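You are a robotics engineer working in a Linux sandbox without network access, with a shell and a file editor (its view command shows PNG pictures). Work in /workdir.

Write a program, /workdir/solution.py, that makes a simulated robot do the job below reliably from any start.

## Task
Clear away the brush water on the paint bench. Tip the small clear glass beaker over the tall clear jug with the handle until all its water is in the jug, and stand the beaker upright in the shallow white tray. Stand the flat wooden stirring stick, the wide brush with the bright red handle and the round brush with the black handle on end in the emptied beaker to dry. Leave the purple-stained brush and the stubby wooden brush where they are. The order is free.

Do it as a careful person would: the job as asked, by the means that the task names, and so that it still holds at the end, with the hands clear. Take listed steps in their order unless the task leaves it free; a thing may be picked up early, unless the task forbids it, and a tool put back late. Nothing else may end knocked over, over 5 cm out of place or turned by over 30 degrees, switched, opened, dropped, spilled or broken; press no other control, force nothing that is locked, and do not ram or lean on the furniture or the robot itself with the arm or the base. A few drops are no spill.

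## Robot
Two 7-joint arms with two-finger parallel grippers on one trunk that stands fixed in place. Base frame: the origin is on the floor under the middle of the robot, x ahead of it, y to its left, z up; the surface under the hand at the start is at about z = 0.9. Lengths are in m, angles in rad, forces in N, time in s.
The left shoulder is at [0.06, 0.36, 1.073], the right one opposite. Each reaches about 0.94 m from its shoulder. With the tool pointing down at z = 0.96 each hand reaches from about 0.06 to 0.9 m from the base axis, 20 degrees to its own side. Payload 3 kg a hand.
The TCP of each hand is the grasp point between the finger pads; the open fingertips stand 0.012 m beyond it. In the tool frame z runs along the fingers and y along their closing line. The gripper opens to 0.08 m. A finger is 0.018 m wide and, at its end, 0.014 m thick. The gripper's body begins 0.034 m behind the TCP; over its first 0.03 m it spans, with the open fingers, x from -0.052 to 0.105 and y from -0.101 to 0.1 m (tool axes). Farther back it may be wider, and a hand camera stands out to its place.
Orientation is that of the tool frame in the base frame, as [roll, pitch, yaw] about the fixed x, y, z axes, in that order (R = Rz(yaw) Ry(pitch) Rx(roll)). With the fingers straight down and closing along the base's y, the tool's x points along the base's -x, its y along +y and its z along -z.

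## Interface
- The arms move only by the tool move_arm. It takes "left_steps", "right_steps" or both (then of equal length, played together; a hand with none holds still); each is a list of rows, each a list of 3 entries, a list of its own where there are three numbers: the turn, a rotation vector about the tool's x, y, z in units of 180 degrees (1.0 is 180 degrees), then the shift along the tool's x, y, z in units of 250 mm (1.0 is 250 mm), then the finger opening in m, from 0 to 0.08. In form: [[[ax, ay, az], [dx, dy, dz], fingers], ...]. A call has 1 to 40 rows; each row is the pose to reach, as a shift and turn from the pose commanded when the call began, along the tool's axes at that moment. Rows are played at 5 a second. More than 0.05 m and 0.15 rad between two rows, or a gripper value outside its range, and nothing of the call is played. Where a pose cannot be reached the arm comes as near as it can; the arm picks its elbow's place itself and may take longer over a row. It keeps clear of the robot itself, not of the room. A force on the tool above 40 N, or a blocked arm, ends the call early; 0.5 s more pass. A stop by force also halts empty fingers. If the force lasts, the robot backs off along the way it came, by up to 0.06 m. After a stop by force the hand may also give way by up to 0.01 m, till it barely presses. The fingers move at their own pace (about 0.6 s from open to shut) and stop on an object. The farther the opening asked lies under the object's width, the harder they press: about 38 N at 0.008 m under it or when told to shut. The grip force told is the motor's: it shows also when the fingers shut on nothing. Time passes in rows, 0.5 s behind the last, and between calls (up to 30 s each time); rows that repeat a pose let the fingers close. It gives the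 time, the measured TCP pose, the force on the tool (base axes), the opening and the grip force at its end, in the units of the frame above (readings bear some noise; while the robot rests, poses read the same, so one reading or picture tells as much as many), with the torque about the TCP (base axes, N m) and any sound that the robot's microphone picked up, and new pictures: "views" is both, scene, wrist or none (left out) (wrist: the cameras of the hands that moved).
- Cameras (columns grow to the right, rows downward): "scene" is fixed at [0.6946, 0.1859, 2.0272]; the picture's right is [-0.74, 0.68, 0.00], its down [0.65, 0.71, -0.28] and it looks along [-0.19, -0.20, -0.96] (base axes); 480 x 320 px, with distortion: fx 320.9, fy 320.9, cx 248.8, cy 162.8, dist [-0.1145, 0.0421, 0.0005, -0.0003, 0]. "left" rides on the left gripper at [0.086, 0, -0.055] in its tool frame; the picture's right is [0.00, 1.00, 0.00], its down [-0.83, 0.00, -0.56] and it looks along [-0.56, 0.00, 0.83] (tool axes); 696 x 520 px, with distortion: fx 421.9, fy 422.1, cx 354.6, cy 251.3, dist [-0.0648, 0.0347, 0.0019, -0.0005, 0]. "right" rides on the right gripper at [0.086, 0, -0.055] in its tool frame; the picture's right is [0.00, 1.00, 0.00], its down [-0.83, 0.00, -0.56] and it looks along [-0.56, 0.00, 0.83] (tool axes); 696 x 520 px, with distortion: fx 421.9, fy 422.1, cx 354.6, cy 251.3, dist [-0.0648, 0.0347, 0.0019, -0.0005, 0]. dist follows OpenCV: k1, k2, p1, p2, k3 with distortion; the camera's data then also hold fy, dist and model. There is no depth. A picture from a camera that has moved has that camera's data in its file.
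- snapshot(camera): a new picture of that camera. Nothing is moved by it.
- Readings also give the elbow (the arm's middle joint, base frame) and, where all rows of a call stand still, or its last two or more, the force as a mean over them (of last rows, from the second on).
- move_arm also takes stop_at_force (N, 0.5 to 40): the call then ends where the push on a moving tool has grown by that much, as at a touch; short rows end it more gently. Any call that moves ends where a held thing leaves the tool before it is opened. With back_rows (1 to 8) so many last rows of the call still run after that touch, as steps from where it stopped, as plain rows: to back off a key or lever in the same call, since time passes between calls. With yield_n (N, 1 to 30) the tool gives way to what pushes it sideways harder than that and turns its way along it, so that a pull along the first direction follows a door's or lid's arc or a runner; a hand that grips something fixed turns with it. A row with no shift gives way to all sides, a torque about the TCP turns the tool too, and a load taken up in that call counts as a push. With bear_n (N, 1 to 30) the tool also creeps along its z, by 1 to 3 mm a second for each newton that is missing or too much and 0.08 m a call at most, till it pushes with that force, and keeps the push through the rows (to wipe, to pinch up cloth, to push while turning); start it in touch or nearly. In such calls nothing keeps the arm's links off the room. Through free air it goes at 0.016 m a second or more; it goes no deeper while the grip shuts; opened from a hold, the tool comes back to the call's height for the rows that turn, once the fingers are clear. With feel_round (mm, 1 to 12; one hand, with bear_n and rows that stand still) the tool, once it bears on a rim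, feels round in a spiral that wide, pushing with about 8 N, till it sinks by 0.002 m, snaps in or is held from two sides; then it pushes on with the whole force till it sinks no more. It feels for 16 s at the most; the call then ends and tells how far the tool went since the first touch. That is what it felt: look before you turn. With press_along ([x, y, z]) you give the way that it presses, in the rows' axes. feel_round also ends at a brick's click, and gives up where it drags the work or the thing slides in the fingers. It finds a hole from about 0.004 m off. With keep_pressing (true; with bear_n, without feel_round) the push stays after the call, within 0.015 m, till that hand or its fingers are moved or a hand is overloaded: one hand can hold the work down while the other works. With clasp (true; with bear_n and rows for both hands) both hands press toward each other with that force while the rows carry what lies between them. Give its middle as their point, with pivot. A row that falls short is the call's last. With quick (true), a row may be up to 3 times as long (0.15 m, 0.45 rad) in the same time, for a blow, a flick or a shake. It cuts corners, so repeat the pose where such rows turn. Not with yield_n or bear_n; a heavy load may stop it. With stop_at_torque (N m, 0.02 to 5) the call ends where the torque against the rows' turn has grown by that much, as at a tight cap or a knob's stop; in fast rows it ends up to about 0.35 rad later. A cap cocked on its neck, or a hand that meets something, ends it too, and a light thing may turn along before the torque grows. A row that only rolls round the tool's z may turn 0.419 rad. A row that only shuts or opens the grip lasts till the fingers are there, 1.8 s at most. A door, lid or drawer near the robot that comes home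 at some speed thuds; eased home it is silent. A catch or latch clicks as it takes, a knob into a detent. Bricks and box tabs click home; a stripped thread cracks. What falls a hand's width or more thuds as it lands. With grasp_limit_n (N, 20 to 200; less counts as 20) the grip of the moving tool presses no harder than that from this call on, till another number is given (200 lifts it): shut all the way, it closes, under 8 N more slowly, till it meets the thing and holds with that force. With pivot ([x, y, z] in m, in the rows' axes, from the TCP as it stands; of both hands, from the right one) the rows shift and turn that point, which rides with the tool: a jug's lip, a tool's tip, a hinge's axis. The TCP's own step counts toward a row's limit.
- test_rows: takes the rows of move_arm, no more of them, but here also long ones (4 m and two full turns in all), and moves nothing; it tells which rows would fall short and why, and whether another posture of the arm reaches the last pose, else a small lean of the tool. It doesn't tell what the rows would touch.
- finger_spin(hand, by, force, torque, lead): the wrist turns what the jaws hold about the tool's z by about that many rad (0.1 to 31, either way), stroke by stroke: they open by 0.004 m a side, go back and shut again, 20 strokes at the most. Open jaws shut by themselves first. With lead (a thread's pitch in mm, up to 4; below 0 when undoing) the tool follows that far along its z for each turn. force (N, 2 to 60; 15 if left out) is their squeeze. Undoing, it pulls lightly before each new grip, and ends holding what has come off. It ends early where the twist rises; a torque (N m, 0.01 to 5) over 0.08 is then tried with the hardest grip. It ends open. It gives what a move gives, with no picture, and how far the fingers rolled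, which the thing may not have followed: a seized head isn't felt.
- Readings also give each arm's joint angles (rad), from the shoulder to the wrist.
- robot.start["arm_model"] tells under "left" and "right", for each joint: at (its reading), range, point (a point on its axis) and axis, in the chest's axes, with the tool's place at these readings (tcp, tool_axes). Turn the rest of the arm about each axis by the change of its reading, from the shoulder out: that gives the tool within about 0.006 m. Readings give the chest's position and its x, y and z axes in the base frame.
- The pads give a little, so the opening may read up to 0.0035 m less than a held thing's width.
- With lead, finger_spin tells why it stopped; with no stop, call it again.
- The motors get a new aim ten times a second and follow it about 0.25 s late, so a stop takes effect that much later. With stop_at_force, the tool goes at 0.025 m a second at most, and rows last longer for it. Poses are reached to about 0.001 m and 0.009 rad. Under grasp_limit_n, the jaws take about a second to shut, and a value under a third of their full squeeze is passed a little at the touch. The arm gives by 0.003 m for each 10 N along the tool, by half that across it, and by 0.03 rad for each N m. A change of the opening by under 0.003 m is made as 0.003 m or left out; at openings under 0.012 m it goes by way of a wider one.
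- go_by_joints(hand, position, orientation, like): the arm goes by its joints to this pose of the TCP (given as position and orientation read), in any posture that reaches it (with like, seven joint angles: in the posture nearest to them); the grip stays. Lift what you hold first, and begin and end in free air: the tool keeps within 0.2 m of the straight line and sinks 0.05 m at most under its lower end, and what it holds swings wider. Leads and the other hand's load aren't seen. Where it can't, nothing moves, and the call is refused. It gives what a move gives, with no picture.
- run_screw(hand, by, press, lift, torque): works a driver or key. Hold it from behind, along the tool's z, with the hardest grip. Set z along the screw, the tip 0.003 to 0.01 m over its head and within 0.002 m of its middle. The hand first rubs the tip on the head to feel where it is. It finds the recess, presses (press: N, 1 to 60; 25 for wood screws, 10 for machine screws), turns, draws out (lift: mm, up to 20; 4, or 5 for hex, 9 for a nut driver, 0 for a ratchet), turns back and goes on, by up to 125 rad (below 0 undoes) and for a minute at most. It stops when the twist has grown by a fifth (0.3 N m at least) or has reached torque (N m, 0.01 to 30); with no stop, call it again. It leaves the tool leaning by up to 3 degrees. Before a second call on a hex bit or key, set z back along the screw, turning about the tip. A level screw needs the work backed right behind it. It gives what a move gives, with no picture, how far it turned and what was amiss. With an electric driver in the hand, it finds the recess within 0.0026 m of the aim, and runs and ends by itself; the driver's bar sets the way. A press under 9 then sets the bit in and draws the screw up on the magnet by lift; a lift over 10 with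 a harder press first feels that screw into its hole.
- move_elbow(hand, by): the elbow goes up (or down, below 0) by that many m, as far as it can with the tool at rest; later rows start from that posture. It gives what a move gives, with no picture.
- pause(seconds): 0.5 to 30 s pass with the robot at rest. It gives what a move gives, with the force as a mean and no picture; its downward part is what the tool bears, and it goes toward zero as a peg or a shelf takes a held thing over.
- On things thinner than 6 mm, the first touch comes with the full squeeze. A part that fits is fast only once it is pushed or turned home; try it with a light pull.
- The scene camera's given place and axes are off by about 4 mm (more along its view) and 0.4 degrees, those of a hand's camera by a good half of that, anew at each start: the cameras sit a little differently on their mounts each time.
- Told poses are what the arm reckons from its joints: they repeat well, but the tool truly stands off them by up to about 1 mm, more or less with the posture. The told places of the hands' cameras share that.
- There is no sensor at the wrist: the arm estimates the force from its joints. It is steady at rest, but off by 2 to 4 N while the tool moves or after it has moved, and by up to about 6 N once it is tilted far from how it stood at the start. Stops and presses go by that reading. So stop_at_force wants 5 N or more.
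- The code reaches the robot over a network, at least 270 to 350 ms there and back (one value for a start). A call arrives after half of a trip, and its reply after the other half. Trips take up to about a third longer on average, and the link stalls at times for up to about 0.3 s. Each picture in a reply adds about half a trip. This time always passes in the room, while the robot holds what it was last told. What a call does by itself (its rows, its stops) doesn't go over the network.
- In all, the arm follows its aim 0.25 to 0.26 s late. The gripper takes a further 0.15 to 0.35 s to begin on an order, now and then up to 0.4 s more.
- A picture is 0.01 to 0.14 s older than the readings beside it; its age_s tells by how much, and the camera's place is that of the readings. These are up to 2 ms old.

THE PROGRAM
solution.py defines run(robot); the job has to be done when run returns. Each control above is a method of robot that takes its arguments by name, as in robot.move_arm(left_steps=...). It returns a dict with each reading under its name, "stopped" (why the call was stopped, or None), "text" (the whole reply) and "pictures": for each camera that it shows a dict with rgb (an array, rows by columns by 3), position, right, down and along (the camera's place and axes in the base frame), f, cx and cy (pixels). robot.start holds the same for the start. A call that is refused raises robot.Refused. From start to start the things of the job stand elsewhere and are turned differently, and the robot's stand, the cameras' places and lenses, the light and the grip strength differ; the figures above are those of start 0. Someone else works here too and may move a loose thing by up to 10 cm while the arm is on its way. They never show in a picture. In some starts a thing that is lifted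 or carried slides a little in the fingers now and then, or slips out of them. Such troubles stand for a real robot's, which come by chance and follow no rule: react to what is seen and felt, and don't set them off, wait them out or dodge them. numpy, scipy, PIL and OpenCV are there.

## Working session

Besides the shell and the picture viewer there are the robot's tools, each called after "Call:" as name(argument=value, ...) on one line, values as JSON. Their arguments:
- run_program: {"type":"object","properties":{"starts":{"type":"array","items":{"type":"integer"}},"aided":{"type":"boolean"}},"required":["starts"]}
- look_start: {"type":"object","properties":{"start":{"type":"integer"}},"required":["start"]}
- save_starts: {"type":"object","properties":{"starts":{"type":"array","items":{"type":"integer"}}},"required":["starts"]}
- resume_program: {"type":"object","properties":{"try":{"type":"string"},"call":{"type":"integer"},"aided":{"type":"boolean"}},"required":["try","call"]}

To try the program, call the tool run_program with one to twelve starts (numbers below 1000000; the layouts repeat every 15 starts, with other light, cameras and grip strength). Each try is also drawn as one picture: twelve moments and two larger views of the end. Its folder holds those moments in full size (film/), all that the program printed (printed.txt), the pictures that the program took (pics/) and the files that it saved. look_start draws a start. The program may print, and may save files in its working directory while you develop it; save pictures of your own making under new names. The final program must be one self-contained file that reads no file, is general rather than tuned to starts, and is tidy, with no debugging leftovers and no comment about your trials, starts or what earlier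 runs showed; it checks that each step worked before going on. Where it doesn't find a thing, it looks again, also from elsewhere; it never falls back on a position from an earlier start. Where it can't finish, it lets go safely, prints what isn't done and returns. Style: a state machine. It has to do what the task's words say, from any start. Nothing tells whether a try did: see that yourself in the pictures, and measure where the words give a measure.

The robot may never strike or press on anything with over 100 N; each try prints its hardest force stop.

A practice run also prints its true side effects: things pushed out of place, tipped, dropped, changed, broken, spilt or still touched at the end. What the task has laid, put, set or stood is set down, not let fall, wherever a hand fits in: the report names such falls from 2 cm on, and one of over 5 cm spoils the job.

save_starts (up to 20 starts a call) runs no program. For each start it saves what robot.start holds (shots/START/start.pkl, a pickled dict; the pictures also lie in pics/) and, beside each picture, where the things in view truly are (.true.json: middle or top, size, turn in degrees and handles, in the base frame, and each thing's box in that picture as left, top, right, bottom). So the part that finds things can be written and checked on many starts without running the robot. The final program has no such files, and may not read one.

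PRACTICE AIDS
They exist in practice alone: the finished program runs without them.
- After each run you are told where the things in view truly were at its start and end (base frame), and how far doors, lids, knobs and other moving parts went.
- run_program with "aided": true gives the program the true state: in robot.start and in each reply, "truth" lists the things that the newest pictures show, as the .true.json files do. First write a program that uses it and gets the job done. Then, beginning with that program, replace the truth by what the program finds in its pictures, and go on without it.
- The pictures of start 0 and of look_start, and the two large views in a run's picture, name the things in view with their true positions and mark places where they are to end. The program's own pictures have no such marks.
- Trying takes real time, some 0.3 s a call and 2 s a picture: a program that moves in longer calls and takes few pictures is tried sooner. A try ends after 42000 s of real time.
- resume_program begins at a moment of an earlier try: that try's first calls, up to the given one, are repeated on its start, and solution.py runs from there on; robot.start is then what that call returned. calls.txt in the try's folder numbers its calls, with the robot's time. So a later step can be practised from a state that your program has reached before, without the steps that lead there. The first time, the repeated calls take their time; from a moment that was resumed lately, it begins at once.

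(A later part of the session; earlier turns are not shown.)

```bash
cd /workdir/dev; cat fake.py; cat rv.py; cat t11.py; cat ed.py; cat build.sh; ls; ls ../runs
```

```text
# kinematic stand-in: perception replaced by truth, to exercise the planner
from data import *; import time,sys,pickle,types
from scipy.spatial.transform import Rotation
M=module(0,1,2,3,4,5,6); np.set_printoptions(precision=2,suppress=True,linewidth=200)
class Refused(Exception): pass
class Robot:
    Refused=Refused
    def __init__(s,st):
        s.start=st; s.A={h:M.Arm(st,h) for h in M.HANDS}; s.q={h:np.array(st[h+'_joint angles']) for h in M.HANDS}; s.w=dict.fromkeys(M.HANDS,.08); s.t=0; s.n=0
    def rd(s,stop=None):
        o={'stopped':stop}; s.n+=1; s.t+=.8
        for h in M.HANDS:
            T=s.A[h].tools(s.q[h]); o[h+'_position']=T[:3,3]; o[h+'_orientation']=Rotation.from_matrix(T[:3,:3]).as_euler('xyz'); o[h+'_joint angles']=s.q[h]; o[h+'_gripper_width']=max(s.w[h],.006)
        return o
    def move_arm(s,stop_at_force=None,**k):
        (key,rows),=k.items(); h=key[:-6]; A=s.A[h]; T0=A.tools(s.q[h]); assert len(rows)<=40; last=T0
        for t,d,w in rows:
            T=T0@M.pose(M.turn(np.array(t)*np.pi),np.array(d)*.25); g=M.gap(last,T); assert g[0]<.05 and g[1]<.15,g; last=T
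            for _ in range(3): s.q[h]=np.clip(A.nudge(s.q[h],T),A.low-.08,A.high+.08)
            s.w[h]=w; s.t+=.2
        return s.rd()
    def go_by_joints(s,hand,position,orientation,like): s.q[hand]=np.array(like); s.t+=2; return s.rd()
    def pause(s,seconds): return s.rd()
def world(s,rng=None):
    P,T=survey(s+15); V=views(M,P)
    W={'beaker':M.upright(np.r_[T['beaker'],.9]),'jug':M.upright(np.r_[T['jug'],.9],T['handle']),'tray':M.upright(np.r_[T['tray'][0],.9],T['tray'][1])}
    for k,r in M.RODS.items(): W[k]=M.upright(np.r_[T[k][0],.9+r.thickness/2]-M.heading(T[k][1])*r.length/2,T[k][1])
    return W,V
def desc(name,m):
    T=m.route[m.ready]@m.grip; g=m.grip
    return f'{name}:{m.hand[0]} c{m.cost:.1f} az{np.degrees(M.azimuth(m.route[m.ready+1,:3,0])):.0f}'
def play(s,jig=None,verbose=False):
    W,V=world(s); R=Robot(pickle.load(open(f'/workdir/shots/{s}/start.pkl','rb'))); J=M.Job(R); log=[]
    J.bench.places.update(W); J.bench.carve(V); J.bench.carve=lambda v:None
    if jig: jig(W,J)
    J.rig.look=lambda h:None; J.check_hold=lambda v:None; J.confirm=lambda n,v:None
    J.seek=lambda n,v,a:M.Found(J.bench.places.get(n,W[n]),1)
    def standing(n,v):
        p=J.last; foot=J.bench.places['beaker'][:3,3]; u=M.heading(M.azimuth(p[:3,0])); side=np.cross(M.UP,u); tip=p[:3,3]-foot; a=tip@side
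        tip=side*a-u*np.sqrt(max(.027**2-a*a,0))+M.UP*.006; top=side*a*.7+u*np.sqrt(.031**2-a*a*.49)+M.UP*.09; d=M.unit(top-tip)
        return M.Found(M.rod_poses(np.r_[foot+tip,M.azimuth(d),np.arcsin(d[2])]),1)
    J.seek_standing=standing
    for f in ('take_beaker','pour','place_beaker','put_down','stand_rod','take_rod'):
        def w(*a,f=f,o=getattr(J.planner,f)):
            t=time.time(); r=o(*a); m=r
            if f=='stand_rod': J.last=m.route[-2]
            log.append(desc(f if f!='take_rod' else a[0],m)+(' RELAY' if r.relay else '')+f' {time.time()-t:.0f}s'); return r
        setattr(J.planner,f,w)
    t=time.time(); J.run(); print(s,' | '.join(log),f'|| cpu {time.time()-t:.0f} robot {R.t:.0f} calls {R.n}',flush=True)
if __name__=='__main__':
    for s in eval(sys.argv[1]): play(s)
# offline access to a run's views
from data import *; import sys
from sheet import sheet
M=module(0,1,2,3,4,5,6); np.set_printoptions(precision=3,suppress=True,linewidth=200)
def run(tag):
    d=glob.glob(f'/workdir/runs/{tag}*')[0]; meta=pickle.load(open(d+'/views.pkl','rb'))
    fs=[f for f in sorted(glob.glob(d+'/pics/*.png')) if 'scene' not in f]; fs=fs[len(fs)-len(meta):]
    V=[];W={}
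    for i,(f,m) in enumerate(zip(fs,meta)):
        c=loadpic(f); v=M.View(c,m['solids'],m['wood']); v.rgb=c['rgb']; v.name=c['name']; v.m=m; v.n=i; v.cam=c['cam']; V.append(v)
    return V
def draw(v,*things,crop=None,size=120):
    im=v.rgb[...,::-1].copy(); S=3
    im=cv2.resize(im,None,fx=S,fy=S,interpolation=cv2.INTER_CUBIC)
    for k,(n,P) in enumerate(things):
        if n in M.RODS: pts=M.apply(P,np.array([[x,0,0] for x in np.linspace(0,M.RODS[n].length,12)]))
        else: pts=M.carried(P,M.SOLIDS[n][::2])[:,:3]
        for p in v.project(pts): cv2.circle(im,tuple(((p+.5)*S-.5).astype(int)),2,[(0,255,0),(255,0,255),(255,255,0),(0,128,255)][k%4],-1)
    if crop is not None:
        c=((v.project(np.array([crop]))[0]+.5)*S).astype(int); w,h=size*S,int(size*S*520/696)
        im=np.pad(im,((h,h),(w,w),(0,0))); c=np.clip(c,0,[696*S,520*S]); im=im[c[1]:c[1]+2*h,c[0]:c[0]+2*w].copy()
    cv2.putText(im,f'{v.n} {v.name}',(5,int(im.shape[0]*.06)),0,im.shape[0]/600,(0,255,255),2); return im
def truepose(v,n,flip=False):
    t=v.m['truth'][n]; c=np.array(t['centre'],float)
    if n not in M.RODS: return M.upright(c-[0,0,.045])
    P=M.rod_poses(np.array([0,0,0,np.radians(t['yaw']+180*flip),np.radians(t['tilt'])])); return M.shifted(P,c-P[:3,0]*(M.RODS[n].length/2-(.002 if n!='stick' else 0)))
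def rerr(P,T,n):
    L=np.array([[0,0,0],[.1,0,0],[M.RODS[n].length,0,0]]); return (np.linalg.norm(M.apply(P,L)-M.apply(T,L),axis=1)*1000).round().astype(int)
from rv import *
import itertools,time
V=run('010')
def one(ix):
    vs=[V[i] for i in ix]; v=vs[-1]; B=truepose(v,'beaker')[:3,3]; o=f'{ix} '
    f=M.find_vessel(vs,M.BEAKER,M.area_round(np.array([.57,.25]),.1),True); o+=f'B {f.score:.2f} {((f.pose[:3,3]-B)*1000).round()[:2]} '
    for n,r in M.RODS.items():
        g=M.find_standing_rod(vs,r,f.pose[:3,3]); T=truepose(v,n); there=T[2,0]>.6 and T[2,3]<.92
        singles=[round(float(M.rod_score([w],r,g.pose[None])[0]),2) for w in M.views_of(vs,B+[0,0,.09],4)]
        o+=f'| {n[0]}{"+" if there else "-"} {g.score:.2f} {max(singles)} {rerr(g.pose,T,n) if there else ""} '
    print(o)
for ix in [[0,1],[1,8],[6,7],[14,15],[14],[16,17],[17,24],[22,23],[29],[31],[32,33],[33],[35,36],[36,43],[41,42],[45,46],[46,53],[51,52],[57,64],[97,98],[97],[98],list(range(35,45)),list(range(16,26)),list(range(0,10))]: one(ix)
for ix in ([12],[13],[12,13],[28],[29],[28,29],[30,31]):
    v=V[ix[0]]; h,n,g=v.m['hold']; f=M.fit_held([V[i] for i in ix],n,v.m['tools'][h],g,True); T=truepose(V[ix[0]|1],n)
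    print('held',ix,n,round(f.score,2),rerr(f.pose,T,n),'nominal',rerr(v.m['tools'][h]@np.linalg.inv(g),T,n))
for i,n in ((10,'stick'),(11,'stick'),(26,'wide'),(27,'wide'),(34,'round'),(96,'round')):
    f=M.fit_rod([V[i]],M.RODS[n],V[i].m['places'][n]); print(i,n,round(f.score,2),rerr(f.pose,truepose(V[i],n),n),'before',rerr(V[i].m['places'][n],truepose(V[i],n),n))
def sub(f,*pairs):
    s=open(f).read()
    for a,b in pairs:
        assert s.count(a)==1,(f,a,s.count(a)); s=s.replace(a,b)
    open(f,'w').write(s)
#!/bin/bash
cd /workdir/dev; cat p0_*.py p1_*.py p2_*.py p3_*.py p4_*.py p5_*.py p6_*.py > ../solution.py; [ "$1" = final ] || cat debug.py >> ../solution.py; python3 -m py_compile ../solution.py && wc -l ../solution.py; rm -rf ../__pycache__
(cd /tmp && python3 -c "import runpy; runpy.run_path(\"/workdir/solution.py\")" && echo imports)
_m.py
build.sh
cam.py
data.py
debug.py
e1.py
e2.py
e3.py
e4.py
ed.py
fake.py
kin.py
p0_head.py
p1_view.py
p2_find.py
p3_bench.py
p4_arm.py
p5_plan.py
p6_job.py
rv.py
sheet.py
t1.py
t10.py
t11.py
t12.py
t2.py
t3.py
t4.py
t5.py
t6.py
t6b.py
t7.py
t8.py
t9.py
xlib.py
002_start0
003_start0
004_start0
005_start15
006_start16
006_start17
006_start18
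006_start19
006_start20
006_start21
006_start22
006_start23
006_start24
006_start25
006_start26
006_start27
007_start28
007_start29
008_start0
009_start0
010_start0
```

```bash
cd /workdir/dev; cat t12.py; cat data.py
```

```text
from rv import *
for n in ('wide','round'):
    r=M.RODS[n]; E=[]
    for s in range(15,30):
        P,T=survey(s); W=views(M,P); c=np.r_[T[n][0],.907]; u=M.heading(T[n][1]); f=M.fit_rod(W,r,M.upright(c-u*r.length/2,T[n][1]))
        xs=np.arange(-.015,.16,.0005)
        for v in M.views_of(W,c,3):
            g=M.fit_rod([v],r,f.pose); col=v.sample(M.apply(g.pose,np.outer(xs,[1,0,0])))
            if col[:,3].min()<.99: continue
            l=r.likeness(col)>.5; l=M.ndimage.binary_closing(l,np.ones(7)); lab,_=M.ndimage.label(l); k=xs[lab==lab[150]]
            if lab[150]: E.append([k[-1]-k[0],(M.apply(g.pose,np.array([[k[0],0,0]]))[0]-c)@u])
    print(n,np.percentile(E,[20,50,80],axis=0).T)
import glob,json,pickle,cv2,numpy as np,os
def loadpic(f):
    c=json.load(open(f[:-4]+'.json')); c['rgb']=np.ascontiguousarray(cv2.imread(f)[...,::-1]); c['name']=os.path.basename(f)[:-4]; c['cam']=c['name'].split('_')[1]; return c
def tru(T):
    d={}
    for L in T:
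        for t in L: d[t['name']]=t
    j=d['water jug']; a=np.radians(j['yaw'])
    o={'beaker':np.array(d['glue size beaker']['centre'][:2]),'jug':np.array(j['centre'][:2])-0.022*np.array([np.cos(a),np.sin(a)]),'handle':a,
       'tray':(np.array(d['white paint tray']['top'][:2]),np.radians(d['white paint tray']['yaw']))}
    for k,n in(('stick','stirring stick'),('wide','wide wash brush'),('round','big round brush')): o[k]=(np.array(d[n]['centre'][:2]),np.radians(d[n]['yaw']))
    return o
def survey(s):
    d=glob.glob(f'/workdir/runs/00[567]_start{s}')[0]
    return [loadpic(f) for f in sorted(glob.glob(d+'/pics/*.png')) if 'scene' not in f],tru(pickle.load(open(d+'/truth.pkl','rb')))
def start(s):
    d=f'/workdir/shots/{s}/pics/'
    return [loadpic(d+f'000_{c}.png') for c in('left','right')],tru([json.load(open(d+f'000_{c}.true.json'))['things'] for c in('scene','left','right')])
def module(*parts):
    import types
    src=''.join(open(f).read() for p in parts for f in sorted(glob.glob(f'/workdir/dev/p{p}_*.py')))
    open('/workdir/dev/_m.py','w').write(src); import importlib,_m; return importlib.reload(_m)
def toolof(M,c):
    A=np.array([c[k] for k in('right','down','along')]).T
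    Ct=np.array([[0,1,0],[-0.8266,0,-0.5627],[-0.5627,0,0.8266]]).T
    R=A@Ct.T; return M.pose(R,np.array(c['position'])-R@[0.086,0,-0.055])
def views(M,P):
    W={};V=[]
    for c in P:
        v=M.View(c,[M.apply(toolof(M,c),M.box_corners(np.array(l)-.003,np.array(h)+.003)) for l,h in M.finger_boxes(c.get('opening',0.08))],W.get(c['cam'])); W.setdefault(c['cam'],v.wood); v.rgb=c['rgb']; v.name=c['name']; V.append(v)
    return V
```

```bash
cd /workdir/dev; time python3 t11.py 2>&1 | tail -50
```

```text
[0, 1] B 0.45 [-82.  90.] | s- 0.27 0.27  | w- 0.11 0.11  | r- 0.23 0.23  
[1, 8] B 0.32 [  95. -100.] | s- 0.33 0.23  | w- 0.11 0.11  | r- 0.10 0.18  
[6, 7] B 0.80 [-2. -0.] | s- 0.15 0.15  | w- 0.11 0.11  | r- 0.11 0.11  
[14, 15] B 0.70 [2. 3.] | s+ 0.54 0.64 [3 4 8] | w- 0.11 0.15  | r- 0.12 0.28  
[14] B 0.68 [-3.  2.] | s+ 0.74 0.74 [37 12 22] | w- 0.17 0.17  | r- 0.15 0.15  
[16, 17] B 0.78 [-2.  2.] | s+ 0.79 0.87 [2 3 4] | w- 0.11 0.11  | r- 0.12 0.12  
[17, 24] B 0.78 [-2.  1.] | s+ 0.68 0.75 [2 2 4] | w- 0.11 0.11  | r- 0.11 0.11  
[22, 23] B 0.74 [-3. -0.] | s+ 0.84 0.84 [34 15 24] | w- 0.11 0.11  | r- 0.12 0.12  
[29] B 0.71 [-2. -1.] | s+ 0.84 0.84 [23  7  6] | w- 0.18 0.18  | r- 0.11 0.11  
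[31] B 0.69 [-2. -1.] | s+ 0.84 0.84 [25  8  6] | w- 0.23 0.23  | r- 0.11 0.11  
[32, 33] B 0.62 [-1. -1.] | s+ 0.64 0.87 [25  5  6] | w+ 0.70 0.85 [31  5 39] | r- 0.19 0.35  
[33] B 0.62 [-1. -1.] | s+ 0.87 0.87 [25  7  4] | w+ 0.87 0.87 [32  4 37] | r- 0.20 0.2  
[35, 36] B 0.63 [-1.  2.] | s+ 0.56 0.83 [11  6  4] | w+ 0.45 0.65 [4 3 5] | r- 0.15 0.19  
[36, 43] B 0.69 [-1.  1.] | s+ 0.60 0.77 [36 48 92] | w+ 0.52 0.77 [2 5 9] | r- 0.11 0.18  
[41, 42] B 0.68 [-1. -1.] | s+ 0.64 0.82 [ 33  71 133] | w+ 0.67 0.76 [10  8 19] | r- 0.21 0.28  
[45, 46] B 0.72 [-0.  2.] | s+ 0.62 0.89 [20  8 10] | w+ 0.60 0.65 [ 2  6 12] | r- 0.13 0.15  
[46, 53] B 0.74 [-1.  1.] | s+ 0.43 0.71 [ 40  57 108] | w+ 0.78 0.8 [24  9 35] | r- 0.12 0.13  
[51, 52] B 0.75 [-2. -0.] | s+ 0.38 0.75 [ 32  70 123] | w+ 0.58 0.59 [ 9  9 20] | r- 0.20 0.24  
[57, 64] B 0.77 [-1.  0.] | s+ 0.63 0.76 [ 37  55 103] | w+ 0.58 0.76 [8 6 6] | r- 0.12 0.19  
[97, 98] B 0.61 [-2.  0.] | s+ 0.45 0.81 [16  7 18] | w+ 0.52 0.58 [3 3 4] | r- 0.15 0.22  
[97] B 0.76 [-3. -3.] | s+ 0.17 0.17 [ 27  70 113] | w+ 0.59 0.59 [ 3  7 13] | r- 0.19 0.19  
[98] B 0.61 [-2.  2.] | s+ 0.85 0.85 [25  5 13] | w+ 0.88 0.88 [32  5 39] | r- 0.22 0.22  
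[35, 36, 37, 38, 39, 40, 41, 42, 43, 44] B 0.66 [-1.  1.] | s+ 0.34 0.85 [26  5 15] | w+ 0.60 0.77 [3 2 3] | r- 0.13 0.14  
[16, 17, 18, 19, 20, 21, 22, 23, 24, 25] B 0.74 [-2.  1.] | s+ 0.70 0.86 [2 3 3] | w- 0.09 0.11  | r- 0.09 0.11  
[0, 1, 2, 3, 4, 5, 6, 7, 8, 9] B 0.78 [-2.  0.] | s- 0.12 0.17  | w- 0.11 0.11  | r- 0.11 0.11  
held [12] stick 0.2 [5 5 5] nominal [3 3 3]
held [13] stick 0.87 [4 4 4] nominal [3 3 3]
held [12, 13] stick 0.59 [7 6 6] nominal [3 3 3]
held [28] wide 0.89 [3 3 3] nominal [6 6 6]
held [29] wide 0.89 [5 5 5] nominal [6 6 6]
held [28, 29] wide 0.88 [4 4 3] nominal [6 6 6]
held [30, 31] wide 0.84 [4 4 5] nominal [4 4 4]
10 stick 0.67 [3 3 3] before [3 3 3]
11 stick 0.52 [2 2 3] before [3 3 3]
26 wide 0.93 [7 7 7] before [1 1 1]
27 wide 0.9 [5 5 5] before [7 7 7]
34 round 0.78 [14 14 14] before [4 3 3]
96 round 0.88 [9 8 8] before [5 5 4]
real	0m21.689s
user	0m20.603s
sys	0m0.992s
```

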